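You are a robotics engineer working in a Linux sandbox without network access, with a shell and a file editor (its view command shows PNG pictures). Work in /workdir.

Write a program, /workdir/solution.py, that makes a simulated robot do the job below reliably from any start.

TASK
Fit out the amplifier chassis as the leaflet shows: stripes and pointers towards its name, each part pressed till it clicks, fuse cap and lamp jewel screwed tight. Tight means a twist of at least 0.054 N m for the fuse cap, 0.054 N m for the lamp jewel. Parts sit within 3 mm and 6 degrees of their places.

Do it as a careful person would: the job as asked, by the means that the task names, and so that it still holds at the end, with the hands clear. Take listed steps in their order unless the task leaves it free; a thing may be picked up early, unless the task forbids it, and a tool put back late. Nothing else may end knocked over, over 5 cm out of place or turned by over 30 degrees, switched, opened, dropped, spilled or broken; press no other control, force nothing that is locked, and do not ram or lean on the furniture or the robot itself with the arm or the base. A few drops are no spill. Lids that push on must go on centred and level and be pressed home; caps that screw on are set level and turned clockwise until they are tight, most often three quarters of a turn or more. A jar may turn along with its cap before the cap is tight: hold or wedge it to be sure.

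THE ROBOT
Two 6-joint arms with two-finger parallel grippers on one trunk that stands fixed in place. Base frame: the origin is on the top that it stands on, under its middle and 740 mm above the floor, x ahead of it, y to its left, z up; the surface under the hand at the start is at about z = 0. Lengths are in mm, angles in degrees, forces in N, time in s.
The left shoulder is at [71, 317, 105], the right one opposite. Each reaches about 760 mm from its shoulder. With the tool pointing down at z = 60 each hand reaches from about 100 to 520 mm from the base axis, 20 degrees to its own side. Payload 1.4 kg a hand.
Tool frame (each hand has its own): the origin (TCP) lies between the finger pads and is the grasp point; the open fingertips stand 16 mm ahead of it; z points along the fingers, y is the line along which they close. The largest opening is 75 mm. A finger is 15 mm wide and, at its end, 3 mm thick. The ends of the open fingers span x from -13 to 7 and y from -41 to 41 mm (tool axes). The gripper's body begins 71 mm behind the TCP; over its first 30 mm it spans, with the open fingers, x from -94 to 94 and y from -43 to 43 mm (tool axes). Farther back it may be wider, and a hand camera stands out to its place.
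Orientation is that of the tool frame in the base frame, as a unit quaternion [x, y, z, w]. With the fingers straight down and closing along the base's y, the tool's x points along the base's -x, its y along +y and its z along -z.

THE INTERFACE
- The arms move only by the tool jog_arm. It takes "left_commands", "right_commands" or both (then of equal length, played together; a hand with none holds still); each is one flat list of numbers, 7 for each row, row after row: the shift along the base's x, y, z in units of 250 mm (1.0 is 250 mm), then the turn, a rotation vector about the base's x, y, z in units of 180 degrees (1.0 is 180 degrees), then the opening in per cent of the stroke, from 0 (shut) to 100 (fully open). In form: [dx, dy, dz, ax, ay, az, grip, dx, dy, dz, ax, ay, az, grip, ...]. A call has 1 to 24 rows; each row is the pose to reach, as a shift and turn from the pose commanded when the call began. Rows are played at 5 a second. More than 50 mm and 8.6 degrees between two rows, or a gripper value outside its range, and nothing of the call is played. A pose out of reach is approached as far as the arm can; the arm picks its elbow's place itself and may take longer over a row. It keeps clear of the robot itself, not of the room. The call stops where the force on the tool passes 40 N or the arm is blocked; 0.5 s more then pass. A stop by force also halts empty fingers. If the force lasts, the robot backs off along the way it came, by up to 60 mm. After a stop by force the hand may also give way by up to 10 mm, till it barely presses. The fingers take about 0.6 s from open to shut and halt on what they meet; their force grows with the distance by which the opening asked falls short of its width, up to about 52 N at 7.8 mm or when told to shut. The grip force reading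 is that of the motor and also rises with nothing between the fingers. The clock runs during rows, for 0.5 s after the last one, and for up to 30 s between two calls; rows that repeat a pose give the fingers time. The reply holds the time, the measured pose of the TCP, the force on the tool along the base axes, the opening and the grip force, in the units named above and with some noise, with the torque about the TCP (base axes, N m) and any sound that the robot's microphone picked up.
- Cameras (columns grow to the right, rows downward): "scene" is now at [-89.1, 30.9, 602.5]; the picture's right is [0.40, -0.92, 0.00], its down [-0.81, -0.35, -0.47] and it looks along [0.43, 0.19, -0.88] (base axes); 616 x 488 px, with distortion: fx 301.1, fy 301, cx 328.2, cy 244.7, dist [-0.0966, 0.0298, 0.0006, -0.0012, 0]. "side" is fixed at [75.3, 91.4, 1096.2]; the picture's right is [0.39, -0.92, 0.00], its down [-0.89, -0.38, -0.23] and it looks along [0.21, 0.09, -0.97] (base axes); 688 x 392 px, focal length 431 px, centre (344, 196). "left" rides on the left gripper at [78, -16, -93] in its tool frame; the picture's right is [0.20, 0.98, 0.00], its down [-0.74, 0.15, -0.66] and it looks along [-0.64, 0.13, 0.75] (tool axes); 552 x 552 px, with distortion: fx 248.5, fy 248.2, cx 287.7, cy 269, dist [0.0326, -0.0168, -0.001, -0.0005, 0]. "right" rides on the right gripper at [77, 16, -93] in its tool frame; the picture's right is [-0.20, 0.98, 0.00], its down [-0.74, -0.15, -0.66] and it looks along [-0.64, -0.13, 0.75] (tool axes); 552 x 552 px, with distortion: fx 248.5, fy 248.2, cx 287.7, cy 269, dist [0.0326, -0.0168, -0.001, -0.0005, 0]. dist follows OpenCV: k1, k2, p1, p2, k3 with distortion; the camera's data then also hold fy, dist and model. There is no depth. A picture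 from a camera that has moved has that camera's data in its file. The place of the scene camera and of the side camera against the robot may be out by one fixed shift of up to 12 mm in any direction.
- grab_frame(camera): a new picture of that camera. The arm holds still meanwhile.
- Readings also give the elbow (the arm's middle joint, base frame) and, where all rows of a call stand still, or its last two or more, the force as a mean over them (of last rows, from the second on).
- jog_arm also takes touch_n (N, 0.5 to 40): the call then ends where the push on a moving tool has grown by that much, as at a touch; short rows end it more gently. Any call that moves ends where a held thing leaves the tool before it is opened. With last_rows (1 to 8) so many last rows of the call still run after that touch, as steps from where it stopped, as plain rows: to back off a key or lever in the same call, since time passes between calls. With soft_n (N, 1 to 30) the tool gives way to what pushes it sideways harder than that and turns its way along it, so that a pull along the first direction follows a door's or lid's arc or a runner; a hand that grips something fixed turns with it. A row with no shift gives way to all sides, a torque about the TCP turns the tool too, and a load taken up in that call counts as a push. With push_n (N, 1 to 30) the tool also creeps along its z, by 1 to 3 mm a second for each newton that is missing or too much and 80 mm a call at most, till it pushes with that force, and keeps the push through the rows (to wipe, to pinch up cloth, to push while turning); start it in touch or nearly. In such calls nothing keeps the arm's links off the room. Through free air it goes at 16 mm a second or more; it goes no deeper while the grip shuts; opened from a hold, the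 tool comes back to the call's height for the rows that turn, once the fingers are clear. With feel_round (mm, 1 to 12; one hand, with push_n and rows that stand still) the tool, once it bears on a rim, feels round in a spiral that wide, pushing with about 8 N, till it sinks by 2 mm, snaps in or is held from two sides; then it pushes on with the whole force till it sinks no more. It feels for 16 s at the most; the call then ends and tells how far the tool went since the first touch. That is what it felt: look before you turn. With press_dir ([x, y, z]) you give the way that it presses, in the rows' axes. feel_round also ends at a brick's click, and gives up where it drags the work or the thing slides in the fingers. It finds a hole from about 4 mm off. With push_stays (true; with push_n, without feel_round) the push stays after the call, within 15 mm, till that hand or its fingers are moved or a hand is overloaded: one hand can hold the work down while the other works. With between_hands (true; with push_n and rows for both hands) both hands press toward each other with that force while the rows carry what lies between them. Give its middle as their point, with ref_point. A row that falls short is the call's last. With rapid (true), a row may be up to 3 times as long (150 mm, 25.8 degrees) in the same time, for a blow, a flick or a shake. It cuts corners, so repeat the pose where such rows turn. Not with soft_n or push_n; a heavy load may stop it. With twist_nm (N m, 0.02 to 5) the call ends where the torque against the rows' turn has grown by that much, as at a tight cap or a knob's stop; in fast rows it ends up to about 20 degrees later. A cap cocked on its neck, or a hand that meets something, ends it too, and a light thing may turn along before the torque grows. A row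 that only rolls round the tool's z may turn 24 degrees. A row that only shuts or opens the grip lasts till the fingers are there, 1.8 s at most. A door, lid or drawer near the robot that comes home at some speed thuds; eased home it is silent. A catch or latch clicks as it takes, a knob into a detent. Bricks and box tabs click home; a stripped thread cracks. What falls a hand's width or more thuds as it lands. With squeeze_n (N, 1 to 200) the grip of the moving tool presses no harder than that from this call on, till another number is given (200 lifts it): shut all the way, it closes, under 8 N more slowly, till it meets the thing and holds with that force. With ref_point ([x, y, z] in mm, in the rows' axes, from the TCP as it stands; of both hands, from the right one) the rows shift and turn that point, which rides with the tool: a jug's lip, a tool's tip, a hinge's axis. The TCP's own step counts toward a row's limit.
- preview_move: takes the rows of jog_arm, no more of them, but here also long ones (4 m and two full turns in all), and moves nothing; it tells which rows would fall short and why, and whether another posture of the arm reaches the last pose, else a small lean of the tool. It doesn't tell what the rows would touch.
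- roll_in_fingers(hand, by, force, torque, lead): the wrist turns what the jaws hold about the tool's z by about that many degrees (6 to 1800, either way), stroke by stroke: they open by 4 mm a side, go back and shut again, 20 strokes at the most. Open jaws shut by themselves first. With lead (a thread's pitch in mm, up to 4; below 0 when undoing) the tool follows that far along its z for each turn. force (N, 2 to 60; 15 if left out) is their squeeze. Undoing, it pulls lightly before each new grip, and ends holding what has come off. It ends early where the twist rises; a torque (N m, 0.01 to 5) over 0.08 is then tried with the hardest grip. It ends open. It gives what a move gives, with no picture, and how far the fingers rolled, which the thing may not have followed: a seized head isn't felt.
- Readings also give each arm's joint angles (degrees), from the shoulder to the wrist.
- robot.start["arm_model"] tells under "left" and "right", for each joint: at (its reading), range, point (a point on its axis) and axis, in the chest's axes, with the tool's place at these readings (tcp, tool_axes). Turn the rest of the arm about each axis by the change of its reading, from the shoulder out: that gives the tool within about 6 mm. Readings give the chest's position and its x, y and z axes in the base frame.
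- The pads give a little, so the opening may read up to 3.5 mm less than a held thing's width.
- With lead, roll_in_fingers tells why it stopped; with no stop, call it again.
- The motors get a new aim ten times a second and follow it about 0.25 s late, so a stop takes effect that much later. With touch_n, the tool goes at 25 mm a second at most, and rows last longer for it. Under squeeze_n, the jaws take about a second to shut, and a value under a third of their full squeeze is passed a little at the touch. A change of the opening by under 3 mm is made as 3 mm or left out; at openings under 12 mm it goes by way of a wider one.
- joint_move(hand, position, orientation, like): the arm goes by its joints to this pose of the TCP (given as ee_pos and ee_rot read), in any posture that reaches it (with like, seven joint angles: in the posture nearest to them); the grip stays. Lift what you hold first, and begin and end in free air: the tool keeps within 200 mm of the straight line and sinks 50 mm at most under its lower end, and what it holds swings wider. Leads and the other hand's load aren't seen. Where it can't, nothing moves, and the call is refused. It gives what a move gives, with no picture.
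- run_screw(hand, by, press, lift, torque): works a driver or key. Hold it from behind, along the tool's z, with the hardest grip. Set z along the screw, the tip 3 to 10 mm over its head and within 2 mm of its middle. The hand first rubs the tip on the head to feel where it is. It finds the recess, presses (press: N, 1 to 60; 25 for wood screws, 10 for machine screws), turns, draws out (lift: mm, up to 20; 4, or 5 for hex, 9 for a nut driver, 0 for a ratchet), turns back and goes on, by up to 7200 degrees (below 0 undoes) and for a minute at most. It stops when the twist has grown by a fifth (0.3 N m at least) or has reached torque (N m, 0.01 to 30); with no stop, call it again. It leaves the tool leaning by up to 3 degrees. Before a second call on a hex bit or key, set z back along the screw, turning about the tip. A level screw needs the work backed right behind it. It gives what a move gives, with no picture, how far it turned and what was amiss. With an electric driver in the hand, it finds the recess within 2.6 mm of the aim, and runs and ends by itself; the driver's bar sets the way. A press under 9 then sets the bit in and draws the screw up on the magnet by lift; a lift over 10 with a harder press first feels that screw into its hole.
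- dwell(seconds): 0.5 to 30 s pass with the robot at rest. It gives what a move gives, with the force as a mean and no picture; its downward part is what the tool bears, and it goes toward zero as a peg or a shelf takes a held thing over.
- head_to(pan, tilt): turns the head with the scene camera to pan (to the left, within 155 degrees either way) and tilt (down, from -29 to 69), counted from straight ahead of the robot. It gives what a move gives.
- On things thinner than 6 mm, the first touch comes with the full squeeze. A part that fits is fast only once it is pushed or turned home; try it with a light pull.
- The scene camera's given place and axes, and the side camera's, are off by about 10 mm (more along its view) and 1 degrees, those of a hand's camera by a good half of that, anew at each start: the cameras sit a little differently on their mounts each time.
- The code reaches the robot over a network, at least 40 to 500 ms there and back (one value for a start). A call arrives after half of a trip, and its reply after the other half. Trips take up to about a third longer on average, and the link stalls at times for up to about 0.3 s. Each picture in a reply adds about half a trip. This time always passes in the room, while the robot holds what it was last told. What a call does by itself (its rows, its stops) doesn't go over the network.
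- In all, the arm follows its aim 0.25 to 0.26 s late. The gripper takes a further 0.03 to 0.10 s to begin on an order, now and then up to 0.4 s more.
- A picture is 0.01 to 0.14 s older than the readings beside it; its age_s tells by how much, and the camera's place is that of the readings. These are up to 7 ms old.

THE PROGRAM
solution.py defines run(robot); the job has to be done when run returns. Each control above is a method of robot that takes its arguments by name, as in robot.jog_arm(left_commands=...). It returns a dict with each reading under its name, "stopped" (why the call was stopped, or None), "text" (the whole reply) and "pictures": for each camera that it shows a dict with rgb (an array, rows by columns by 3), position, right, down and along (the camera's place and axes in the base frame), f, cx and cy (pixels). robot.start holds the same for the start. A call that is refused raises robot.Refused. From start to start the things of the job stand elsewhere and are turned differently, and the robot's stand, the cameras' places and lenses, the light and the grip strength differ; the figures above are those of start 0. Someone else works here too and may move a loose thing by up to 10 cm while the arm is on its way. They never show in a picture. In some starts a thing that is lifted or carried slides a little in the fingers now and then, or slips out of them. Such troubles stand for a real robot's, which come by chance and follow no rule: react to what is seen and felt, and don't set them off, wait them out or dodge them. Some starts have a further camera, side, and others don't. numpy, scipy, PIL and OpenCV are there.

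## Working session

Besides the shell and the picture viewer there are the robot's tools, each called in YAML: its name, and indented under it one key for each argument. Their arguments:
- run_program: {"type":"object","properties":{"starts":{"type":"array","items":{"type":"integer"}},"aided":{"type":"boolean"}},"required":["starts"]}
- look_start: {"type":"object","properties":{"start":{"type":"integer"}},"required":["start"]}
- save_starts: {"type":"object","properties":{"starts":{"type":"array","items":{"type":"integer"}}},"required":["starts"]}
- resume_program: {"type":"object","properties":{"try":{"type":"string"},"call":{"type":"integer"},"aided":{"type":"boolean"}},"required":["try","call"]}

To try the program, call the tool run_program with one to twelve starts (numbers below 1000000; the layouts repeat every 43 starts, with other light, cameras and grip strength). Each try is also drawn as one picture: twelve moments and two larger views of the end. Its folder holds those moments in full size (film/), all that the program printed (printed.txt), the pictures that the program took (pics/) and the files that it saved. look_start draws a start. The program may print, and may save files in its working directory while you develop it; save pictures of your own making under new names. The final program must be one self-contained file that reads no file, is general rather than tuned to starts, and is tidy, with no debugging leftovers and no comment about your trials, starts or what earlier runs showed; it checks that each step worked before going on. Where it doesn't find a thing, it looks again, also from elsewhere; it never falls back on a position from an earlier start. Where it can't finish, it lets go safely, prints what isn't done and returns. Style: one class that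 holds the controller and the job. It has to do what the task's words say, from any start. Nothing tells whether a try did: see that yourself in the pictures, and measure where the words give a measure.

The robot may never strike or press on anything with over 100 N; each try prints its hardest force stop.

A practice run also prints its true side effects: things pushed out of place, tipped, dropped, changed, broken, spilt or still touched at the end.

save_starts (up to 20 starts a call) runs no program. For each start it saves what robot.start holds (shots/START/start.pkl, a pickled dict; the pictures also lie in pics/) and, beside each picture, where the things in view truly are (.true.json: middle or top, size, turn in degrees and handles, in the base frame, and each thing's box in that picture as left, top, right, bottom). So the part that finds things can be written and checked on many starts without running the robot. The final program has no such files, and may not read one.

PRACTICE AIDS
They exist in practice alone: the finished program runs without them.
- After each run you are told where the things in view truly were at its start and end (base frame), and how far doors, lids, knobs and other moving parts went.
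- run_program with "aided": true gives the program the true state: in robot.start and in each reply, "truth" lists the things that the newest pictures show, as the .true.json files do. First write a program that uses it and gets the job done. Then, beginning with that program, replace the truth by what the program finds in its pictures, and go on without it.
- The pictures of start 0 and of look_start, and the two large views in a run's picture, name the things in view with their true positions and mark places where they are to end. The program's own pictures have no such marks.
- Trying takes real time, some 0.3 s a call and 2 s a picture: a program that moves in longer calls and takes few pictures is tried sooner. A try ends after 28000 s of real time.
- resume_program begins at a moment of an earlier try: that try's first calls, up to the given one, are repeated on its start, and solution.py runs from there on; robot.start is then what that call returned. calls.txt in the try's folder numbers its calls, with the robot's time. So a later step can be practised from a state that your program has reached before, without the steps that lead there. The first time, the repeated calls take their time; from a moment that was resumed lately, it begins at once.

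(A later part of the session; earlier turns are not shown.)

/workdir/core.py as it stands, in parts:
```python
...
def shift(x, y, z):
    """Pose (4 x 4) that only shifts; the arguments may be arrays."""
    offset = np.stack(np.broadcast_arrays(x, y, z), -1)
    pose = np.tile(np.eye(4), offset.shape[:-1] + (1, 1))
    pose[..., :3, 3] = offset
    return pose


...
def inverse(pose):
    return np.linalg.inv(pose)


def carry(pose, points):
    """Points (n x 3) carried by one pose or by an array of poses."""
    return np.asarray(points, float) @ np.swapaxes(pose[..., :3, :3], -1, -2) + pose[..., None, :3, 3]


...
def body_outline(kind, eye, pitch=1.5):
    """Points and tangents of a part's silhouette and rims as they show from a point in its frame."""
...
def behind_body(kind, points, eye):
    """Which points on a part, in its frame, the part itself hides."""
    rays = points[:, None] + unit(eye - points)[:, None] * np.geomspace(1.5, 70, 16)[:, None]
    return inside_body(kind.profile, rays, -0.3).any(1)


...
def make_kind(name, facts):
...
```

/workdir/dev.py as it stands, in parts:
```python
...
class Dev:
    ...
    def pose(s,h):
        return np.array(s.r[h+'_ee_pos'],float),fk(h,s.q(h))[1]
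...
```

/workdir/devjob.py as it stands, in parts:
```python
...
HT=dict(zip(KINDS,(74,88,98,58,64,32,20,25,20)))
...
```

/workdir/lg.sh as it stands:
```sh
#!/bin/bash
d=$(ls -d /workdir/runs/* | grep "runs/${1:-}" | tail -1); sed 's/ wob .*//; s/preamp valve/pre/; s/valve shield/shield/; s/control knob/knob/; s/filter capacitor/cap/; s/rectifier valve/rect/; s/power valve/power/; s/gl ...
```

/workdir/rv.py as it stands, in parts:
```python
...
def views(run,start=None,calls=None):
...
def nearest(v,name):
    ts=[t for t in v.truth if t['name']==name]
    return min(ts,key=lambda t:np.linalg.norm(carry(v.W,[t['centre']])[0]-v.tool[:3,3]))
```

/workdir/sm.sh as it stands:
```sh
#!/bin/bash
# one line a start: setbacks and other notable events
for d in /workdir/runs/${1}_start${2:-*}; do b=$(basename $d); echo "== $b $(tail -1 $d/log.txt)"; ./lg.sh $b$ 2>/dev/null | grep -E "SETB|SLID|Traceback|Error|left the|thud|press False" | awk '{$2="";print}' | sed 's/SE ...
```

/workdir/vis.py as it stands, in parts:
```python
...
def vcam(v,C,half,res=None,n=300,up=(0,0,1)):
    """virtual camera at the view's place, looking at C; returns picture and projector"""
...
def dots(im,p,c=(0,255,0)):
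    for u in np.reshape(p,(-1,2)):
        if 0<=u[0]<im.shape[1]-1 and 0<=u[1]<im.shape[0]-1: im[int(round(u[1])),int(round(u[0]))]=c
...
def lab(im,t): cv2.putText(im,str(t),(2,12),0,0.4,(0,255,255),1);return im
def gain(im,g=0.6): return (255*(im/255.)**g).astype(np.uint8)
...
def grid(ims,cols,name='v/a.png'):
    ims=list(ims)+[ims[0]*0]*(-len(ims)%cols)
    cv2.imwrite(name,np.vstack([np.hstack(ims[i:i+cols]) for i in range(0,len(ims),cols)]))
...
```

run_program:
  starts: [88,89,90,91,92]
  aided: true

```text
start 88: the program ran to its end; ended at 2320 s after 875 calls; force stops 0; side effects: none; picture: runs/040_start88/film.png
truly, at the start (base frame, mm): filter capacitor middle [340.0, 640.0, 44.0], turned -87.0 degrees; filter capacitor middle [340.0, 480.0, 44.0], turned -80.0 degrees; rectifier valve middle [401.0, 671.0, 23.0], turned -73.0 degrees; power valve middle [417.0, 560.0, 51.0], turned -97.0 degrees; power valve middle [417.0, 480.0, 51.0], turned -95.0 degrees; preamp valve middle [263.0, 640.0, 38.0], turned -81.0 degrees; preamp valve middle [263.0, 560.0, 38.0], turned -102.0 degrees; preamp valve middle [263.0, 480.0, 38.0], turned -82.0 degrees; valve shield middle [417.0, 20.0, 37.0], turned -83.0 degrees; valve shield middle [417.0, -60.0, 37.0], turned -91.0 degrees; valve shield middle [417.0, -140.0, 37.0], turned -95.0 degrees; control knob middle [340.0, 20.0, 15.0], turned -95.0 degrees; control knob middle [340.0, -60.0, 15.0], turned -96.0 degrees; control knob middle [340.0, -140.0, 15.0], turned -91.0 degrees; fuse cap middle [263.0, -60.0, 18.0], turned -90.0 degrees; lamp jewel middle [263.0, -140.0, 15.0], turned -90.0 degrees
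truly, at the end (base frame, mm): filter capacitor middle [413.0, 281.0, 87.0], turned -90.0 degrees; filter capacitor middle [413.0, 219.0, 87.0], turned -90.0 degrees; rectifier valve middle [341.0, 358.0, 99.0], turned -90.0 degrees; power valve middle [340.0, 290.0, 94.0], turned -90.0 degrees; power valve middle [341.0, 222.0, 94.0], turned -91.0 degrees; preamp valve middle [270.0, 372.0, 81.0], turned -89.0 degrees; preamp valve middle [270.0, 268.0, 81.0], turned -91.0 degrees; valve shield middle [270.0, 372.0, 80.0], turned -12.0 degrees; valve shield middle [270.0, 320.0, 80.0], turned -98.0 degrees; valve shield middle [270.0, 268.0, 80.0], turned -105.0 degrees; control knob middle [270.0, 218.0, 60.0], turned -90.0 degrees; control knob middle [270.0, 172.0, 60.0], turned -90.0 degrees; control knob middle [270.0, 126.0, 60.0], turned -88.0 degrees; fuse cap middle [336.0, 167.0, 75.0], turned -61.0 degrees; lamp jewel middle [324.0, 122.0, 61.0], turned 90.0 degrees; valve tray middle [340.0, 560.0, 10.0], turned -90.0 degrees
the chassis is fitted out
done 17

start 89: the program ran to its end; ended at 2243 s after 1023 calls; force stops 0; side effects: none; picture: runs/040_start89/film.png
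truly, at the start (base frame, mm): filter capacitor middle [290.0, 640.0, 44.0], turned -87.0 degrees; filter capacitor middle [290.0, 480.0, 44.0], turned -80.0 degrees; rectifier valve middle [367.0, 640.0, 56.0], turned -83.0 degrees; power valve middle [367.0, 560.0, 51.0], turned -97.0 degrees; power valve middle [367.0, 480.0, 51.0], turned -95.0 degrees; preamp valve middle [213.0, 640.0, 38.0], turned -81.0 degrees; preamp valve middle [213.0, 560.0, 38.0], turned -102.0 degrees; preamp valve middle [213.0, 480.0, 38.0], turned -82.0 degrees; valve shield middle [367.0, 20.0, 37.0], turned -83.0 degrees; valve shield middle [367.0, -60.0, 37.0], turned -91.0 degrees; valve shield middle [367.0, -140.0, 37.0], turned -95.0 degrees; control knob middle [290.0, 20.0, 15.0], turned -95.0 degrees; control knob middle [290.0, -60.0, 15.0], turned -96.0 degrees; control knob middle [290.0, -140.0, 15.0], turned -91.0 degrees; fuse cap middle [213.0, -60.0, 18.0], turned -90.0 degrees; lamp jewel middle [213.0, -140.0, 15.0], turned -90.0 degrees
truly, at the end (base frame, mm): filter capacitor middle [361.0, 281.0, 87.0], turned -89.0 degrees; filter capacitor middle [362.0, 219.0, 87.0], turned -89.0 degrees; rectifier valve middle [290.0, 358.0, 99.0], turned -91.0 degrees; power valve middle [290.0, 290.0, 94.0], turned -89.0 degrees; power valve middle [290.0, 222.0, 94.0], turned -89.0 degrees; preamp valve middle [220.0, 372.0, 81.0], turned -89.0 degrees; preamp valve middle [220.0, 320.0, 81.0], turned -91.0 degrees; preamp valve middle [220.0, 268.0, 81.0], turned -88.0 degrees; valve shield middle [220.0, 372.0, 80.0], turned 8.0 degrees; valve shield middle [220.0, 320.0, 80.0], turned -90.0 degrees; valve shield middle [220.0, 268.0, 80.0], turned -114.0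 degrees; control knob middle [220.0, 218.0, 60.0], turned -91.0 degrees; control knob middle [220.0, 172.0, 60.0], turned -92.0 degrees; control knob middle [220.0, 126.0, 60.0], turned -91.0 degrees; fuse cap middle [286.0, 167.0, 75.0], turned -172.0 degrees; lamp jewel middle [274.0, 122.0, 61.0], turned -30.0 degrees
the fuse cap is not on its thread
a fuse cap did not stay where it was put
a fuse cap is not where it was
no hand can bring a fuse cap to its place
no hand can bring a fuse cap to its place
a fuse cap is not where it was
the chassis is fitted out
done 17

start 90: the program ran to its end; ended at 2376 s after 1033 calls; force stops 0; side effects: none; picture: runs/040_start90/film.png
truly, at the start (base frame, mm): filter capacitor middle [340.0, 590.0, 44.0], turned -87.0 degrees; filter capacitor middle [340.0, 430.0, 44.0], turned -80.0 degrees; rectifier valve middle [400.0, 620.0, 23.0], turned -75.0 degrees; power valve middle [417.0, 510.0, 51.0], turned -97.0 degrees; power valve middle [417.0, 430.0, 51.0], turned -95.0 degrees; preamp valve middle [263.0, 590.0, 38.0], turned -81.0 degrees; preamp valve middle [263.0, 510.0, 38.0], turned -102.0 degrees; preamp valve middle [263.0, 430.0, 38.0], turned -82.0 degrees; valve shield middle [417.0, -30.0, 37.0], turned -83.0 degrees; valve shield middle [417.0, -110.0, 37.0], turned -91.0 degrees; valve shield middle [417.0, -190.0, 37.0], turned -95.0 degrees; control knob middle [340.0, -30.0, 15.0], turned -95.0 degrees; control knob middle [340.0, -110.0, 15.0], turned -96.0 degrees; control knob middle [340.0, -190.0, 15.0], turned -91.0 degrees; fuse cap middle [263.0, -110.0, 18.0], turned -90.0 degrees; lamp jewel middle [263.0, -190.0, 15.0], turned -90.0 degrees
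truly, at the end (base frame, mm): filter capacitor middle [413.0, 231.0, 87.0], turned -90.0 degrees; filter capacitor middle [413.0, 169.0, 87.0], turned -90.0 degrees; rectifier valve middle [341.0, 308.0, 99.0], turned -90.0 degrees; power valve middle [340.0, 240.0, 94.0], turned -90.0 degrees; power valve middle [341.0, 172.0, 94.0], turned -89.0 degrees; preamp valve middle [270.0, 322.0, 81.0], turned -90.0 degrees; preamp valve middle [270.0, 218.0, 81.0], turned -90.0 degrees; valve shield middle [270.0, 322.0, 80.0], turned -122.0 degrees; valve shield middle [270.0, 270.0, 80.0], turned -100.0 degrees; valve shield middle [270.0, 218.0, 80.0], turned -4.0 degrees; control knob middle [270.0, 168.0, 60.0], turned -88.0 degrees; control knob middle [270.0, 122.0, 60.0], turned -89.0 degrees; control knob middle [270.0, 76.0, 60.0], turned -91.0 degrees; fuse cap middle [336.0, 117.0, 75.0], turned 71.0 degrees; lamp jewel middle [324.0, 72.0, 61.0], turned -141.0 degrees; teal t-shirt middle [340.0, -390.0, 27.0], its own corners (two of the hem, then the upper outer ends) [[363.0, -441.0, 8.0], [334.0, -386.0, 7.0], [402.0, -358.0, 6.0], [225.0, -434.0, 7.0]], the middle of its top edge [305.0, -345.0, 7.0], 22% lying open
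a rectifier valve is pushed aside at its place
a rectifier valve is pushed aside at its place
a rectifier valve is pushed aside at its place
the chassis is fitted out
done 17

start 91: the program ran to its end; ended at 2163 s after 931 calls; force stops 0; side effects: none; picture: runs/040_start91/film.png
truly, at the start (base frame, mm): filter capacitor middle [328.0, 623.0, 21.0], turned -89.0 degrees; filter capacitor middle [340.0, 430.0, 44.0], turned -80.0 degrees; rectifier valve middle [420.0, 623.0, 24.0], turned -66.0 degrees; power valve middle [417.0, 510.0, 51.0], turned -97.0 degrees; power valve middle [417.0, 430.0, 51.0], turned -95.0 degrees; preamp valve middle [263.0, 590.0, 38.0], turned -81.0 degrees; preamp valve middle [263.0, 510.0, 38.0], turned -102.0 degrees; preamp valve middle [263.0, 430.0, 38.0], turned -82.0 degrees; valve shield middle [417.0, -30.0, 37.0], turned -83.0 degrees; valve shield middle [417.0, -110.0, 37.0], turned -91.0 degrees; valve shield middle [417.0, -190.0, 37.0], turned -95.0 degrees; control knob middle [340.0, -30.0, 15.0], turned -95.0 degrees; control knob middle [340.0, -110.0, 15.0], turned -96.0 degrees; control knob middle [340.0, -190.0, 15.0], turned -91.0 degrees; fuse cap middle [263.0, -110.0, 18.0], turned -90.0 degrees; lamp jewel middle [263.0, -190.0, 15.0], turned -90.0 degrees
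truly, at the end (base frame, mm): filter capacitor middle [412.0, 231.0, 87.0], turned -89.0 degrees; filter capacitor middle [411.0, 169.0, 87.0], turned -90.0 degrees; rectifier valve middle [340.0, 308.0, 99.0], turned -90.0 degrees; power valve middle [340.0, 240.0, 94.0], turned -89.0 degrees; power valve middle [340.0, 172.0, 94.0], turned -90.0 degrees; preamp valve middle [270.0, 322.0, 81.0], turned -89.0 degrees; preamp valve middle [270.0, 270.0, 81.0], turned -89.0 degrees; preamp valve middle [270.0, 218.0, 81.0], turned -91.0 degrees; valve shield middle [270.0, 322.0, 80.0], turned 28.0 degrees; valve shield middle [270.0, 270.0, 80.0], turned -60.0 degrees; valve shield middle [270.0, 218.0, 80.0], turned 25.0 degrees; control knob middle [270.0, 168.0, 60.0], turned -90.0 degrees; control knob middle [270.0, 122.0, 60.0], turned -90.0 degrees; control knob middle [270.0, 76.0, 60.0], turned -89.0 degrees; fuse cap middle [336.0, 117.0, 75.0], turned -58.0 degrees; lamp jewel middle [324.0, 72.0, 61.0], turned -51.0 degrees
a control knob is not where it was
the chassis is fitted out
done 17

start 92: the program ran to its end; ended at 2090 s after 884 calls; force stops 0; side effects: none; picture: runs/040_start92/film.png
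truly, at the start (base frame, mm): filter capacitor middle [340.0, 390.0, 44.0], turned -87.0 degrees; filter capacitor middle [340.0, 230.0, 44.0], turned -80.0 degrees; rectifier valve middle [420.0, 431.0, 25.0], turned -117.0 degrees; power valve middle [417.0, 310.0, 51.0], turned -97.0 degrees; power valve middle [417.0, 230.0, 51.0], turned -95.0 degrees; preamp valve middle [263.0, 390.0, 38.0], turned -81.0 degrees; preamp valve middle [263.0, 310.0, 38.0], turned -102.0 degrees; preamp valve middle [263.0, 230.0, 38.0], turned -82.0 degrees; valve shield middle [417.0, -230.0, 37.0], turned -83.0 degrees; valve shield middle [417.0, -310.0, 37.0], turned -91.0 degrees; valve shield middle [417.0, -390.0, 37.0], turned -95.0 degrees; control knob middle [340.0, -230.0, 15.0], turned -95.0 degrees; control knob middle [340.0, -310.0, 15.0], turned -96.0 degrees; control knob middle [340.0, -390.0, 15.0], turned -91.0 degrees; fuse cap middle [263.0, -310.0, 18.0], turned -90.0 degrees; lamp jewel middle [263.0, -390.0, 15.0], turned -90.0 degrees
truly, at the end (base frame, mm): filter capacitor middle [412.0, 31.0, 87.0], turned -90.0 degrees; filter capacitor middle [412.0, -31.0, 87.0], turned -90.0 degrees; rectifier valve middle [341.0, 108.0, 99.0], turned -90.0 degrees; power valve middle [340.0, 40.0, 94.0], turned -90.0 degrees; power valve middle [340.0, -28.0, 94.0], turned -90.0 degrees; preamp valve middle [270.0, 18.0, 81.0], turned -90.0 degrees; preamp valve middle [270.0, 122.0, 81.0], turned -89.0 degrees; preamp valve middle [270.0, 70.0, 81.0], turned -90.0 degrees; valve shield middle [270.0, 122.0, 80.0], turned -73.0 degrees; valve shield middle [270.0, 70.0, 80.0], turned -91.0 degrees; valve shield middle [270.0, 18.0, 80.0], turned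 -3.0 degrees; control knob middle [270.0, -32.0, 60.0], turned -92.0 degrees; control knob middle [270.0, -78.0, 60.0], turned -88.0 degrees; control knob middle [270.0, -124.0, 60.0], turned -90.0 degrees; fuse cap middle [336.0, -83.0, 75.0], turned -89.0 degrees; lamp jewel middle [324.0, -128.0, 61.0], turned -142.0 degrees
the chassis is fitted out
done 17
```

```bash
cd /workdir; ./sm.sh 040; for d in runs/038* runs/040*; do b=$(basename $d); echo "$b: $(./lg.sh "$b\$" | grep -E " m (True|False) .* fuse at" | awk '{printf "%s/%s%s ",$5,$6,($4=="False"?"F":"")}')"; done; sed -n 475,500p runs/039_start88/calls.txt | cut -c1-100
```

```text
== 040_start88  875  2320s done 17 cpu 94

== 040_start89 1023  2243s done 17 cpu 134
91  cap SLID [-1.2 -0.3 -2.3 -0.2 0.7 -0.4];431  fuse cap SLID [-0.6 -0.3 -4.5 -7.1 12.3 0];443  the fuse cap is not on its thread;488  fuse cap SLID [2.2 1.8 7.3 0 0 0];498  a fuse cap did not stay where it was put;520  a fuse cap is not where it was;710  no hand can bring a fuse cap to its place;726  no hand can bring a fuse cap to its place;764  fuse cap SLID [-5.5 -1.1 2.2 -0.2 0.8 0];785  a fuse cap is not where it was;

== 040_start90 1033  2376s done 17 cpu 119
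100  cap SLID [1.6 0.7 -16.8 0.3 -0.7 1.6];282  pF;283  a rect is pushed aside at its place;328  pF;329  a rect is pushed aside at its place;335  rect SLID [-0.2 0.5 6.9 -0.2 0 0];399  pF;400  a rect is pushed aside at its place;

== 040_start91  931  2163s done 17 cpu 113
81  cap SLID [1.7 -0.9 -20.2 -0.6 -0.8 -2];880  a knob is not where it was;

== 040_start92  884  2090s done 17 cpu 93

038_start10: 0.48/0.52 0.17/0.21F 0.38/0.32 0.31/0.26 0.62/0.23 0.65/0.26 0.45/0.25 
038_start11: 0.32/0.49 0.22/0.24 0.63/0.19 0.31/0.25 
038_start15: 0.52/0.50 0.33/0.28 0.72/0.22 0.71/0.25 0.45/0.29 
038_start16: 0.43/0.48 0.21/0.24 0.59/0.23 0.21/0.23F 
038_start18: 0.34/0.52 0.22/0.26 0.61/0.33 0.62/0.30 0.28/0.26 
038_start42: 0.40/0.48 0.36/0.25 0.75/0.30 0.75/0.30 0.45/0.32 
040_start88: 0.39/0.49 0.28/0.23 0.67/0.26 0.20/0.28 
040_start89: 0.08/0.53 0.31/0.25 0.72/0.23 0.25/0.25 
040_start90: 0.50/0.44 0.34/0.23 0.60/0.20 0.16/0.27 
040_start91: 0.38/0.41 0.22/0.25 0.62/0.30 0.56/0.37 0.42/0.27 
040_start92: 0.47/0.46 0.39/0.26 0.75/0.21 0.45/0.21 
475 1281.5 s jog_arm
476 1286.6 s jog_arm
477 1290.4 s jog_arm
478 1294.2 s jog_arm
479 1294.8 s grab_frame
480 1297.3 s jog_arm
481 1299.4 s jog_arm
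482 1302.0 s jog_arm
483 1303.5 s dwell
484 1304.0 s grab_frame
485 1306.1 s jog_arm
486 1311.5 s jog_arm
487 1313.0 s dwell
488 1313.5 s grab_frame
489 1317.4 s jog_arm
490 1320.2 s jog_arm
491 1321.7 s dwell
492 1322.1 s grab_frame
493 1324.2 s jog_arm
494 1330.3 s jog_arm
495 1331.8 s dwell
496 1332.2 s grab_frame
497 1338.0 s jog_arm
498 1343.7 s jog_arm
499 1349.6 s jog_arm
500 1351.3 s jog_arm
```

```bash
cd /workdir && for b in 038_start10 038_start16 040_start88 040_start90; do ./lg.sh "$b\$" | grep -E " (m True|m False|held|PICK|plan).* fuse (at|\[)" | cut -c1-150; done
```

```text
 43 86s m True 0.48 0.52 fuse at [-76.9 -230.1 -44.7] yaw 0 | err [0.1 -0.1 0.3] T 0 tilt 0 foot -45 marks 0
 581 1356s plan fuse [-77.1 -230.4 -44.7] left cost 7.1 tilt 0 az 20 h 39 yaw 0 final 0.1s
 581 1356s PICK left fuse at [-77.1 -230.4 -44.7] yaw 0 | err [-0.1 -0.4 0.3] T 0 tilt 0 foot -45
 587 1371s m False 0.17 0.21 fuse at [-77.1 -230.3 -44.7] yaw 0 | err [-0.1 -0.3 0.3] T 0 tilt 0 foot -45 marks 5
 605 1402s m True 0.38 0.32 fuse at [-76.9 -230 -44.7] yaw 0 | err [0.1 0 0.3] T 0 tilt 0 foot -45 marks 3
 605 1402s plan fuse [-76.9 -230 -44.7] left cost 7.5 tilt 0 az 50 h 39 yaw 290 final 0.1s
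 605 1402s PICK left fuse at [-76.9 -230 -44.7] yaw 0 | err [0.1 0 0.3] T 0 tilt 0 foot -45
 610 1416s m True 0.31 0.26 fuse at [-76.8 -229.8 -45] yaw 0 | err [0.2 0.2 0] T 0 tilt 0 foot -45 marks 0
 613 1422s m True 0.62 0.23 fuse at [-76.7 -229.7 -45] yaw 0 | err [0.2 0.4 0] T 0 tilt 0 foot -45 marks 0
 616 1427s m True 0.65 0.26 fuse at [-76.8 -229.7 -45] yaw 0 | err [0.2 0.3 0] T 0 tilt 0 foot -45 marks 0
 622 1440s held fuse at [-4.3 -82.7 44] yaw -70.1 | err [0.7 0.3 0] T -70 tilt 0 foot 44 sup 0.17 0.08 apart 5.7 marks 6
 625 1446s held fuse at [-3.2 -82.8 24.3] yaw -69.8 | err [0.8 0.2 0.3] T -69 tilt 0 foot 24 sup 0.14 0.04 apart 8.6 marks 5
 633 1462s m True 0.45 0.25 fuse at [-3.7 -83.1 0] yaw -70 | err [0.3 -0.1 0] T -70 tilt 0 foot 0 marks 4
 43 103s m True 0.43 0.48 fuse at [-77.1 -229.8 -44.6] yaw -0.1 marks 0
 528 1373s plan fuse [-77.1 -230.5 -44.6] left cost 7.3 tilt 0 az 30 h 39 yaw 350 final 0.1s
 528 1373s PICK left fuse at [-77.1 -230.5 -44.6] yaw 0 | err [-0.1 -0.5 0.4] T 0 tilt 0 foot -45
 533 1387s m True 0.21 0.24 fuse at [-76.8 -229.8 -45] yaw 0 | err [0.2 0.2 0] T 0 tilt 0 foot -45 marks 6
 536 1393s m True 0.59 0.23 fuse at [-76.7 -229.7 -45] yaw 0 | err [0.3 0.3 0] T 0 tilt 0 foot -45 marks 5
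 544 1414s held fuse at [-2.7 -82.4 44.7] yaw -10.1 tilt 0.3 | err [0.3 0.5 -0.3] T -10 tilt 0 foot 45 sup 0.27 0.09 apart 1.9 marks 9
 547 1422s held fuse at [-3.6 -82.8 23.9] yaw -10.1 | err [0.4 0.2 -0.1] T -10 tilt 0 foot 24 sup 0.26 0.06 apart 0.5 marks 8
 555 1439s m False 0.21 0.23 fuse at [-4 -83 0] yaw -10 | err [0 0 0] T -10 tilt 0 foot 0 marks 8
 43 103s m True 0.39 0.49 fuse at [-77.1 -229.9 -44.6] yaw -0.1 | err [-0.1 0.1 0.4] T 0 tilt 0 foot -45 marks 2
 450 1198s plan fuse [-76.8 -230.4 -44.6] left cost 7.7 tilt 0 az 40 h 39 yaw 340 final 0.1s
 450 1198s PICK left fuse at [-76.8 -230.4 -44.6] yaw -0.1 | err [0.2 -0.4 0.4] T 0 tilt 0 foot -45
 454 1210s m True 0.28 0.23 fuse at [-76.8 -229.7 -45] yaw -0.1 | err [0.2 0.3 0] T 0 tilt 0 foot -45 marks 4
 457 1216s m True 0.67 0.26 fuse at [-76.8 -229.8 -45] yaw -0.1 | err [0.2 0.2 0] T 0 tilt 0 foot -45 marks 0
 463 1231s held fuse at [-3.2 -83.3 45.1] yaw -20.2 | err [-0.2 0.7 0.1] T -21 tilt 0 foot 45 sup 0.36 0.16 apart 7.2 marks 8
 467 1243s held fuse at [-3.3 -83.1 24.2] yaw -20 | err [0.7 -0.1 0.2] T -21 tilt 0 foot 24 sup 0.34 0.14 apart 0.9 marks 8
 475 1261s m True 0.20 0.28 fuse at [-3.6 -82.8 0] yaw -20 | err [0.4 0.2 0] T -21 tilt 0 foot 0 marks 8
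 44 87s m True 0.50 0.44 fuse at [-77 -230 -44.7] yaw 0 | err [0 0 0.3] T 0 tilt 0 foot -45 marks 0
 647 1485s plan fuse [-78.1 -230.7 -44.7] left cost 8 tilt 0 az 40 h 39 yaw 340 final 0.1s
 647 1485s PICK left fuse at [-78.1 -230.7 -44.7] yaw 0 | err [-1.2 -0.7 0.3] T 0 tilt 0 foot -45
 652 1497s m True 0.34 0.23 fuse at [-77 -229.9 -45] yaw 0 | err [0 0.1 0] T 0 tilt 0 foot -45 marks 4
 655 1502s m True 0.60 0.20 fuse at [-77 -229.8 -45] yaw 0 | err [0 0.2 0] T 0 tilt 0 foot -45 marks 2
 661 1515s held fuse at [-3.6 -83.3 43.5] yaw -19.9 | err [0.4 0.7 -1.5] T -20 tilt 0 foot 45 sup 0.18 0.09 apart 6.8 marks 9
 664 1521s held fuse at [-3.3 -83.1 24.4] yaw -19.8 | err [0.7 -0.1 -1.6] T -20 tilt 0 foot 26 sup 0.19 0.03 apart 3.2 marks 8
 672 1537s m True 0.16 0.27 fuse at [-3.6 -82.8 0] yaw -20 | err [0.4 1.2 0] T -21 tilt 0 foot 0 marks 8
```

```bash
cd /workdir && cat > t44.py <<'F'
from rv import *
import sys
# name run:start:calls ... -> raw crops around the true thing (+ optional outline)
name=sys.argv[1];k=make_kind(name,KINDS[name]);ims=[]
for a in sys.argv[2:]:
    run,st,calls=a.split(':')
    for v in views(int(run),int(st),[int(c) for c in calls.split(',')]):
        t=nearest(v,name);c=carry(v.W,[t['centre']])[0]
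        im,pr=vcam(v,c,max(k.height*0.75,22),n=320);im=gain(im,0.7)
        if t['tilt']<2 and os.environ.get('O'):
            P=shift(*c)@shift(0,0,-devjob.HT[name]/2-(1 if name=='valve shield' else 0));e=carry(inverse(P),[v.pose[:3,3]])[0];p,_=body_outline(k,e);p=p[~behind_body(k,p,e)]
            dots(im,pr(carry(P,p)))
        ims.append(lab(im,f'{st} {v.call} tilt{t["tilt"]} op{v.opening:.0f}'))
grid(ims,4)
F
sed -i '1a import os' t44.py; python3 t44.py "glass fuse" 38:10:587,610,613,622,625,633 38:16:533,555 40:88:454,457,463,475
```

```text
(no output)
```

View /workdir/v/a.png

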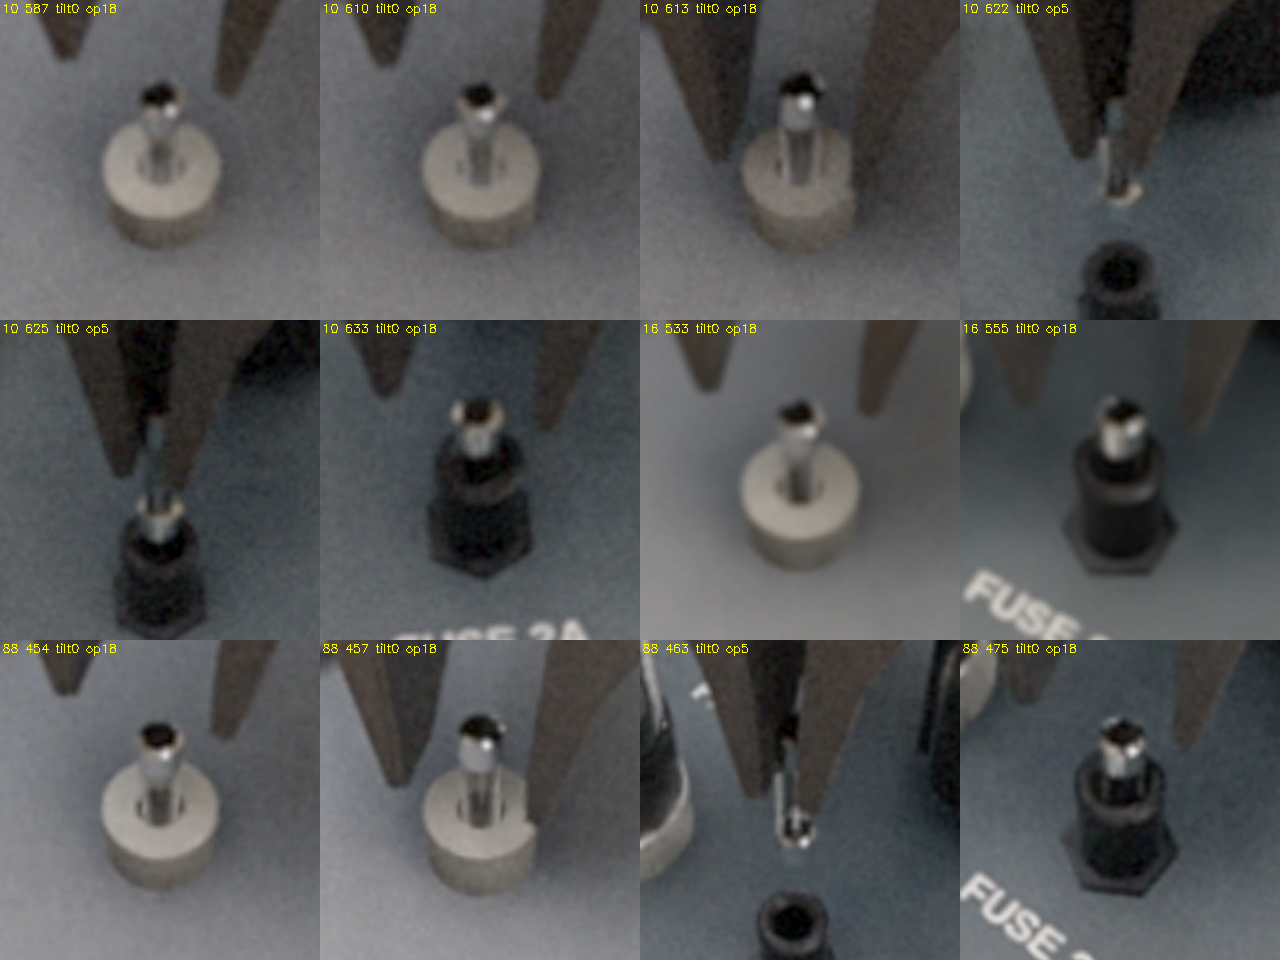

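```bash
cd /workdir && sed -n '/^def tints/,/^def in_sight/p' src/c_math.py; sed -n '/^def gradients/,/^def tints/p;/^def edge_candidates/,/^def fit_outline/p' src/c_math.py; grep -n "grey_level" src/*.py; grep -h "is not where it was" runs/0[234]*/log.txt | awk '{print $5,$6}' | sort | uniq -c
```

```text
def tints(rgb):
    """How well each pixel shows each of the TINTS; its colour is given in units of the trays' grey."""
    red, green, blue = cv2.split(np.log(cv2.GaussianBlur(rgb, (0, 0), 1.0) + 0.03))
    ramp = lambda value, none, full: np.clip((value - none) / (full - none), 0, 1)
    reddish, bluish = ramp(red - green, 0.35, 0.6), ramp(blue - red, 0.25, 0.5)
    plain = (1 - reddish) * (1 - bluish)
    cream = ramp(green - blue, 0.04, 0.1) * ramp(red - green, 0.16, 0.11) * ramp(green, -0.6, -0.35)
    yellow = ramp(green - blue, 0.4, 0.7) * ramp(red - green, 0.4, 0.25)
    dark, smoky = ramp(green, -0.4, -0.85) * plain, ramp(green, -0.08, -0.35) * plain
    return np.array([dark, smoky, bluish, reddish, cream, yellow], np.float16)


def in_sight(view, points):
def gradients(image):
    smooth = cv2.GaussianBlur(image, (0, 0), 0.7)
    return [np.atleast_3d(cv2.Sobel(smooth, -1, 1 - k, k, scale=1 / 8)) for k in (0, 1)]


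def tints(rgb):
def edge_candidates(view, pixels, normals, signs, reach):
    """The four clearest edges along each normal: their offsets (px) and weights.

    A sign of 1 asks for an edge that is brighter along the normal, -1 for a darker one, 0 for either."""
    steps = np.arange(-reach - 0.5, reach + 0.6, 0.5)
    spots = pixels[:, None] + normals[:, None] * steps[:, None]
    along = normals[:, None, ::-1] * [1, -1]
    gx, gy = (sum(sample(g, spots + k * along) for k in (-1, 0, 1)) / 3 for g in view.gradients)
    across = gx * normals[:, None, :1] + gy * normals[:, None, 1:]
    strength = np.linalg.norm(across, axis=-1)
    aligned = strength ** 2 / ((gx ** 2 + gy ** 2).sum(-1) + 1e-6)
    weight = aligned ** 3 * strength ** 2 / (strength ** 2 + 4.0 ** 2) * (across.sum(-1) * signs[:, None] >= 0)
    before, at, after = strength[:, :-2], strength[:, 1:-1], strength[:, 2:]
    weight = weight[:, 1:-1] * (at > before) * (at >= after)
    offset = steps[1:-1] + 0.5 * peak_offset(before, at, after)
    best = np.argsort(-weight, axis=1)[:, :4]
    return np.take_along_axis(offset, best, 1), np.take_along_axis(weight, best, 1)


def fit_outline(outlines, spread, reaches=(12, 5, 2.5), mean=None):
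src/f_see.py:27:        view.grey_level = self.grey_level(view)
src/f_see.py:36:    def grey_level(self, view):
src/f_see.py:202:        red, _, blue = cv2.split(cv2.GaussianBlur(view.rgb / view.grey_level, (0, 0), 0.6))
src/g_find.py:74:                view.tints = tints(view.rgb / view.grey_level)
      8 control knob
      4 filter capacitor
      4 fuse cap
      3 glass fuse
      1 lamp jewel
      4 power valve
      5 preamp valve
      4 rectifier valve
```

```bash
cd /workdir && W=170 ./lg.sh '040_start89$' | awk '$1>=405 && $1<=810' | grep -v "=== seat\|settle\|gap" | cut -c1-165
```

```text
 405 907s m True 0.25 0.25 fuse at [-3.7 -82.8 0] yaw 0 | err [0.3 1.2 0] T 0 tilt 0 foot 0 marks 8
 405 907s plan jewel [-77.8 -390.5 -45] left cost 16 tilt 10 az 40 h 18 yaw 170 final 0.3s
 405 907s plan fuse cap [-78 -309.4 -44.9] left cost 8.8 tilt 10 az 30 h 19 yaw 180 final 0.1s
 405 907s PICK left fuse cap at [-78 -309.4 -44.9] yaw -0.1 | err [-1 0.6 -0.4] T 0 tilt 0 foot -45
 409 916s m True 0.77 0.56 fuse cap at [-76.1 -309.6 -45] yaw -0.1 | err [0.9 0.4 -0.5] T 0 tilt 0 foot -45 marks 2
 413 925s m True 0.75 0.32 fuse cap at [-76.1 -309.5 -45] yaw -0.1 | err [0.9 0.5 -0.5] T 0 tilt 0 foot -45 marks 0
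 416 930s opening 21.1
 416 930s PUT [-4 -83 12] yaw 180
 422 949s held fuse cap at [-3.6 -82.8 44.2] yaw 180 | err [-1.6 -0.8 -0.3] T 174 tilt 0 foot 44 sup 0.23 0.24 apart 3.2 marks 2
 422 949s holder 0.35 chassis
 425 955s held fuse cap at [-2.4 -83.6 24.4] yaw 179.9 tilt 0.2 | err [-1.4 -0.6 -0.1] T 174 tilt 0 foot 24 sup 0.22 0.19 apart 23.2 marks 2
 425 955s holder 0.26 chassis
 427 960s lower [0.7 1.2 7.5] F [-1.2 0.3 5.8]
 431 967s held fuse cap at [-1.3 -83.7 20.4] yaw 179.2 tilt 14.3 | err [-4 -2.2 -4.5] T 174 tilt 0 foot 25 sup 0.22 0.28 apart 4.7 SLID [-0.6 -0.3 -4.5 -7.1 12.3 0] 
 431 967s holder 0.38 chassis
 433 973s lower [0.4 0.3 2.4] F [0.1 -0.6 3.5]
 438 979s m True 0.29 0.35 fuse cap at [-2.1 -80.9 15] yaw -180 | err [-1.1 -1.9 0.5] T -173 tilt 24 foot 9 marks 2
 439 981s stroke [] z [1.2 -79.8 76.4] open 33.7
 443 990s m False 0.45 0.06 fuse cap at [-2.2 -80.9 15] yaw 180 | err [-1.2 -1.9 0.5] T -173 tilt 24 foot 9 marks 6
 443 990s SETBACK the fuse cap is not on its thread
 443 990s LOCATE fuse cap [-2.2 -80.9 15]
 451 1004s match fuse cap at [0.2 -78.3 15] yaw -0.1 | err [1.2 0.7 0.5] T -173 tilt 24 foot 9
 459 1018s match fuse cap at [-1.2 -82.8 -0.1] yaw -0.1 | err [-0.2 -3.8 -14.6] T -173 tilt 24 foot 9
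 459 1018s m False 0.69 0.12 fuse cap at [-1.2 -82.8 -0.1] yaw -0.1 | err [-0.2 -3.8 -14.6] T -173 tilt 24 foot 9 marks 3
 463 1024s match fuse cap at [0.2 -78.5 15] yaw -0.1 | err [1.2 0.5 0.5] T -173 tilt 24 foot 9
 471 1037s match fuse cap at [0.4 -78.3 15] yaw -0.1 | err [1.4 0.7 0.5] T -173 tilt 24 foot 9
 471 1037s m True 0.78 0.22 fuse cap at [-2.6 -81.9 0.1] yaw -0.1 | err [-1.6 -2.9 -14.4] T -173 tilt 24 foot 9 marks 5
 471 1037s plan jewel [-77.9 -390.3 -45] left cost 16.2 tilt 0 az 30 h 18 yaw 280 final 0.3s
 471 1037s plan fuse cap [-2.6 -81.9 0.1] left cost 9.1 tilt 10 az -140 h 19 yaw 350 final 0.1s
 471 1037s PICK left fuse cap at [-2.6 -81.9 0.1] yaw -0.1 | err [-1.6 -2.9 -14.4] T -173 tilt 24 foot 9
 475 1050s m True 0.67 0.34 fuse cap at [-3.2 -82.1 -0.1] yaw -0.1 | err [-2.2 -3.1 -14.6] T -173 tilt 24 foot 9 marks 5
 478 1056s m True 0.57 0.32 fuse cap at [-4.3 -85.6 0.1] yaw -0.1 | err [-3.3 -6.6 -14.4] T -173 tilt 24 foot 9 marks 0
 481 1061s m True 0.44 0.33 fuse cap at [-4.1 -85.3 0.1] yaw -0.1 | err [-3.1 -6.3 -14.4] T -173 tilt 24 foot 9 marks 0
 485 1068s opening 20.8
 485 1068s PUT [-4 -83 12] yaw 350
 488 1074s held fuse cap at [-0.9 -82.8 51.6] yaw -10.1 tilt 0.2 | err [-2.8 -2.8 -7.9] T 174 tilt 23 foot 54 sup 0.18 0.29 apart 4.5 SLID [2.2 1.8 7.3 0 0 0] marks 
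 488 1074s holder 0.34 chassis
 491 1081s held fuse cap at [-2.2 -84.2 24.6] yaw -10.3 tilt 0.2 | err [-3.2 -2.2 -7.9] T 174 tilt 23 foot 27 sup 0.40 0.34 apart 0.1 marks 2
 491 1081s holder 0.26 chassis
 493 1086s lower [0.1 0.5 -1.5] F [-0.4 -0.1 0.3]
 498 1092s m False 0.43 0.10 fuse cap at [-4 -83 12] yaw -10 | err [-4 -3 -2.5] T 175 tilt 25 foot 9 marks 3
 498 1092s SETBACK a fuse cap did not stay where it was put
 498 1092s LOCATE fuse cap [-4 -83 12]
 507 1108s match fuse cap at [1.3 -79.3 14.9] yaw -10 | err [1.3 0.7 0.4] T 175 tilt 25 foot 9
 515 1122s match fuse cap at [1.7 -79.5 14.7] yaw -0.1 | err [1.7 0.5 0.2] T 175 tilt 25 foot 9
 515 1122s m True 0.60 0.21 fuse cap at [-1.2 -82.7 -0.1] yaw -0.1 | err [-1.2 -2.7 -14.6] T 175 tilt 25 foot 9 marks 4
 515 1122s plan jewel [-77.9 -390.3 -45] left cost 16.3 tilt 10 az 30 h 18 yaw 180 final 0.3s
 515 1122s plan fuse cap [-1.2 -82.7 -0.1] left cost 11 tilt 0 az -120 h 19 yaw 30 final 0.1s
 515 1122s PICK left fuse cap at [-1.2 -82.7 -0.1] yaw -0.1 | err [-1.2 -2.7 -14.6] T 175 tilt 25 foot 9
 519 1133s m False 0.25 0.16 fuse cap at [-1.2 -82.7 -0.1] yaw -0.1 | err [-1.2 -2.7 -14.6] T 175 tilt 25 foot 9 marks 3
 520 1135s SETBACK a fuse cap is not where it was
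 520 1135s LOCATE fuse cap [-1.2 -82.7 -0.1]
 529 1150s match fuse cap at [0.2 -71.7 11] yaw 72.8 tilt 90 head -102 | err [-2.4 -3.9 -16] T 175 tilt 25 foot 9
 537 1167s match None
 541 1174s match None
 545 1181s match None
 549 1188s match None
 553 1195s match None
 558 1206s match None
 562 1212s match None
 566 1219s match None
 570 1226s match None
 574 1236s match fuse cap at [227 -41 -38.9] yaw 157.9 tilt 90 head 157 | err [215.5 44.1 -65.9] T 175 tilt 25 foot 9
 582 1252s match fuse cap at [203.7 -57.8 -29.4] yaw -96.5 tilt 92.2 head 86 | err [204.7 34.8 -56.9] T 175 tilt 25 foot 9
 582 1252s plan jewel [-77.9 -390.3 -45] right cost 17.1 tilt 10 az -240 h 18 yaw 60 final 0.3s
 582 1252s PICK right jewel at [-77.9 -390.3 -45] yaw -0.1 tilt 0
 590 1277s m True 0.77 0.59 jewel at [-76.7 -390.2 -45] yaw -0.1 | err [0.3 -0.2 0] T 0 tilt 0 foot -45 marks 0
 595 1290s m True 0.75 0.48 jewel at [-76.8 -390 -44.9] yaw -0.1 | err [0.2 0 0.1] T 0 tilt 0 foot -45 marks 0
 598 1295s m True 0.75 0.50 jewel at [-76.6 -390 -44.9] yaw -0.1 | err [0.4 0 0.1] T 0 tilt 0 foot -45 marks 0
 601 1300s opening 21.4
 601 1300s PUT [-16 -128 1] yaw 60
 606 1315s held jewel at [-16.3 -127.3 39.1] yaw 60.2 tilt 0.3 | err [-0.3 -0.3 0.1] T 60 tilt 0 foot 39 sup 0.54 0.49 apart 0.1 marks 3
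 606 1315s holder 0.45 chassis
 610 1324s held jewel at [-12.7 -128.1 20.8] yaw 59.8 tilt 0.2 | err [0.3 -0.1 -0.2] T 60 tilt 0 foot 21 sup 0.51 0.45 apart 0.3 marks 2
 610 1324s holder 0.24 chassis
 612 1332s lower [-0.7 0.3 2.5] F [0 -0.3 0.8]
 617 1337s m True 0.76 0.66 jewel at [-16 -128 4] yaw 60 | err [0 0 0] T 60 tilt 0 foot 4 marks 4
 617 1337s stroke [] z [-135.1 298.3 178.4] open 74.9
 623 1359s m True 0.77 0.64 jewel at [-15.8 -127.8 4.1] yaw 60 | err [0.2 0.2 0.1] T 60 tilt 0 foot 4 marks 9
 633 1379s stroke [4 -2 4 3 -1] z [-17.3 -125.6 22] open 21.4
 643 1402s stroke [4 3 -1 4 3] z [-17.8 -125.4 20.9] open 21.4
 653 1424s stroke [3 3 3 0 4] z [-17.5 -125.4 21.3] open 21.4
 663 1447s stroke [1 3 1 3 6] z [-17.6 -125.7 21.4] open 21.4
 676 1478s stroke [-3 2 4 6 2] z [-17.4 -125.5 20.4] open 21.4
 687 1504s stroke [3 0 4 6 4] z [-17.4 -125.4 20.4] open 21.4
 698 1530s stroke [0 7 13 23 17] z [-17.8 -125.8 19.8] open 21.4
 708 1552s stroke [23 17 32 19 20] z [-18.1 -125.6 19.8] open 21.4
 710 1556s plan fuse cap NONE 0.1s
 710 1556s SETBACK no hand can bring a fuse cap to its place
 710 1556s LOCATE fuse cap [203.3 -58.7 -29.4]
 718 1569s match fuse cap at [211.2 -38.6 -45.5] yaw -87.8 tilt 100 head 81 | err [219 51.8 -74.6] T 172 tilt 24 foot 10
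 726 1585s match fuse cap at [208.8 -35.1 -38.7] yaw -171.3 tilt 90 head 87 | err [215.3 55.6 -65.7] T 172 tilt 24 foot 10
 726 1585s plan fuse cap NONE 0.1s
 726 1585s SETBACK no hand can bring a fuse cap to its place
 726 1585s LOCATE fuse cap [208.8 -35.1 -38.7]
 734 1600s match fuse cap at [5.1 -73.7 13.3] yaw -128.4 tilt 84.4 head -134 | err [2.4 -4.6 -12.5] T 172 tilt 24 foot 10
 742 1613s match fuse cap at [5.3 -73.9 31.6] yaw 27.9 tilt 110.4 head -156 | err [0.6 -0.7 0.3] T 172 tilt 24 foot 10
 742 1613s plan fuse cap [5.3 -73.9 31.6] left cost 40.1 tilt 90 az 10 h 10 yaw 350 via [33.9 -209.4 -33.9] 1.7s
 742 1613s PICK left fuse cap at [5.3 -73.9 31.6] yaw 27.9 tilt 110.4 head -156 | err [0.6 -0.7 0.3] T 172 tilt 24 foot 10
 746 1628s m True 0.54 0.24 fuse cap at [5.7 -72.7 31.2] yaw 28.7 tilt 111.6 head -155 | err [1.2 0.4 -0.4] T 172 tilt 24 foot 10 marks 4
 749 1633s m True 0.54 0.24 fuse cap at [5.5 -73.6 29] yaw 27.7 tilt 112 head -156 | err [0.9 -0.3 -2.7] T 172 tilt 24 foot 10 marks 3
 752 1638s m True 0.55 0.28 fuse cap at [4.9 -74.9 26.5] yaw 25.1 tilt 113.2 head -158 | err [0.2 -1.1 -5.4] T 172 tilt 24 foot 10 marks 3
 756 1647s m True 0.54 0.28 fuse cap at [3.7 -73.9 24.3] yaw 28.8 tilt 113.5 head -155 | err [-0.6 -0.8 -7.7] T 172 tilt 24 foot 10 marks 2
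 760 1655s opening 21.4
 760 1655s PUT [33.9 -209.4 -33.9] yaw 349
 764 1667s held fuse cap at [35.5 -210.7 -5.4] yaw -155.8 tilt 91 head -60 | err [3.8 -4.6 -4.7] T -93 tilt 6 foot -15 sup 0.13 0.33 apart 10.3 SLID [-5.5 -1.1 2.2 -
 769 1680s held fuse cap at [36 -209.7 -27.9] yaw -147.9 tilt 89.6 head -60 | err [4.3 -4.5 -3.8] T -93 tilt 7 foot -38 sup 0.32 0.35 apart 3.1 marks 0
 771 1685s lower [0.4 -1 0.2] F [-1.4 0.8 1.7]
 776 1690s m True 0.70 0.37 fuse cap at [35.3 -209.3 -36.4] yaw -153.1 tilt 90.6 head -60 | err [3.6 -3.1 -4.6] T -93 tilt 0 foot -45 marks 0
 776 1690s plan fuse cap [35.3 -209.3 -36.4] right cost 16.5 tilt 60 az 10 h 16 yaw 50 final 0.3s
 776 1690s PICK right fuse cap at [35.3 -209.3 -36.4] yaw -153.1 tilt 90.6 head -60 | err [3.6 -3.1 -4.6] T -93 tilt 0 foot -45
 784 1713s m False 0.03 0.23 fuse cap at [35.4 -209.2 -36.4] yaw -153.1 tilt 90.6 head -60 | err [3.7 -3 -4.6] T -93 tilt 0 foot -45 marks 0
 785 1715s SETBACK a fuse cap is not where it was
 785 1715s LOCATE fuse cap [35.4 -209.2 -36.4]
 796 1740s match fuse cap at [38.6 -216.5 -44.8] yaw 0 | err [0.6 0.5 -0.3] T -93 tilt 0 foot -45
 805 1756s match fuse cap at [38.1 -216.9 -44.5] yaw 0 | err [0.2 0.1 0] T -93 tilt 0 foot -45
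 805 1756s m True 0.87 0.62 fuse cap at [38.1 -216.9 -44.5] yaw 0 | err [0.1 0.1 0] T -93 tilt 0 foot -45 marks 0
 805 1756s plan fuse cap [38.1 -216.9 -44.5] left cost 9.2 tilt 0 az -150 h 19 yaw 10 final 0.1s
 805 1756s PICK left fuse cap at [38.1 -216.9 -44.5] yaw 0 | err [0.1 0.1 0] T -93 tilt 0 foot -45
 810 1771s m True 0.72 0.53 fuse cap at [37.7 -217.3 -45] yaw 0 | err [-0.3 -0.3 -0.5] T -93 tilt 0 foot -45 marks 0
```

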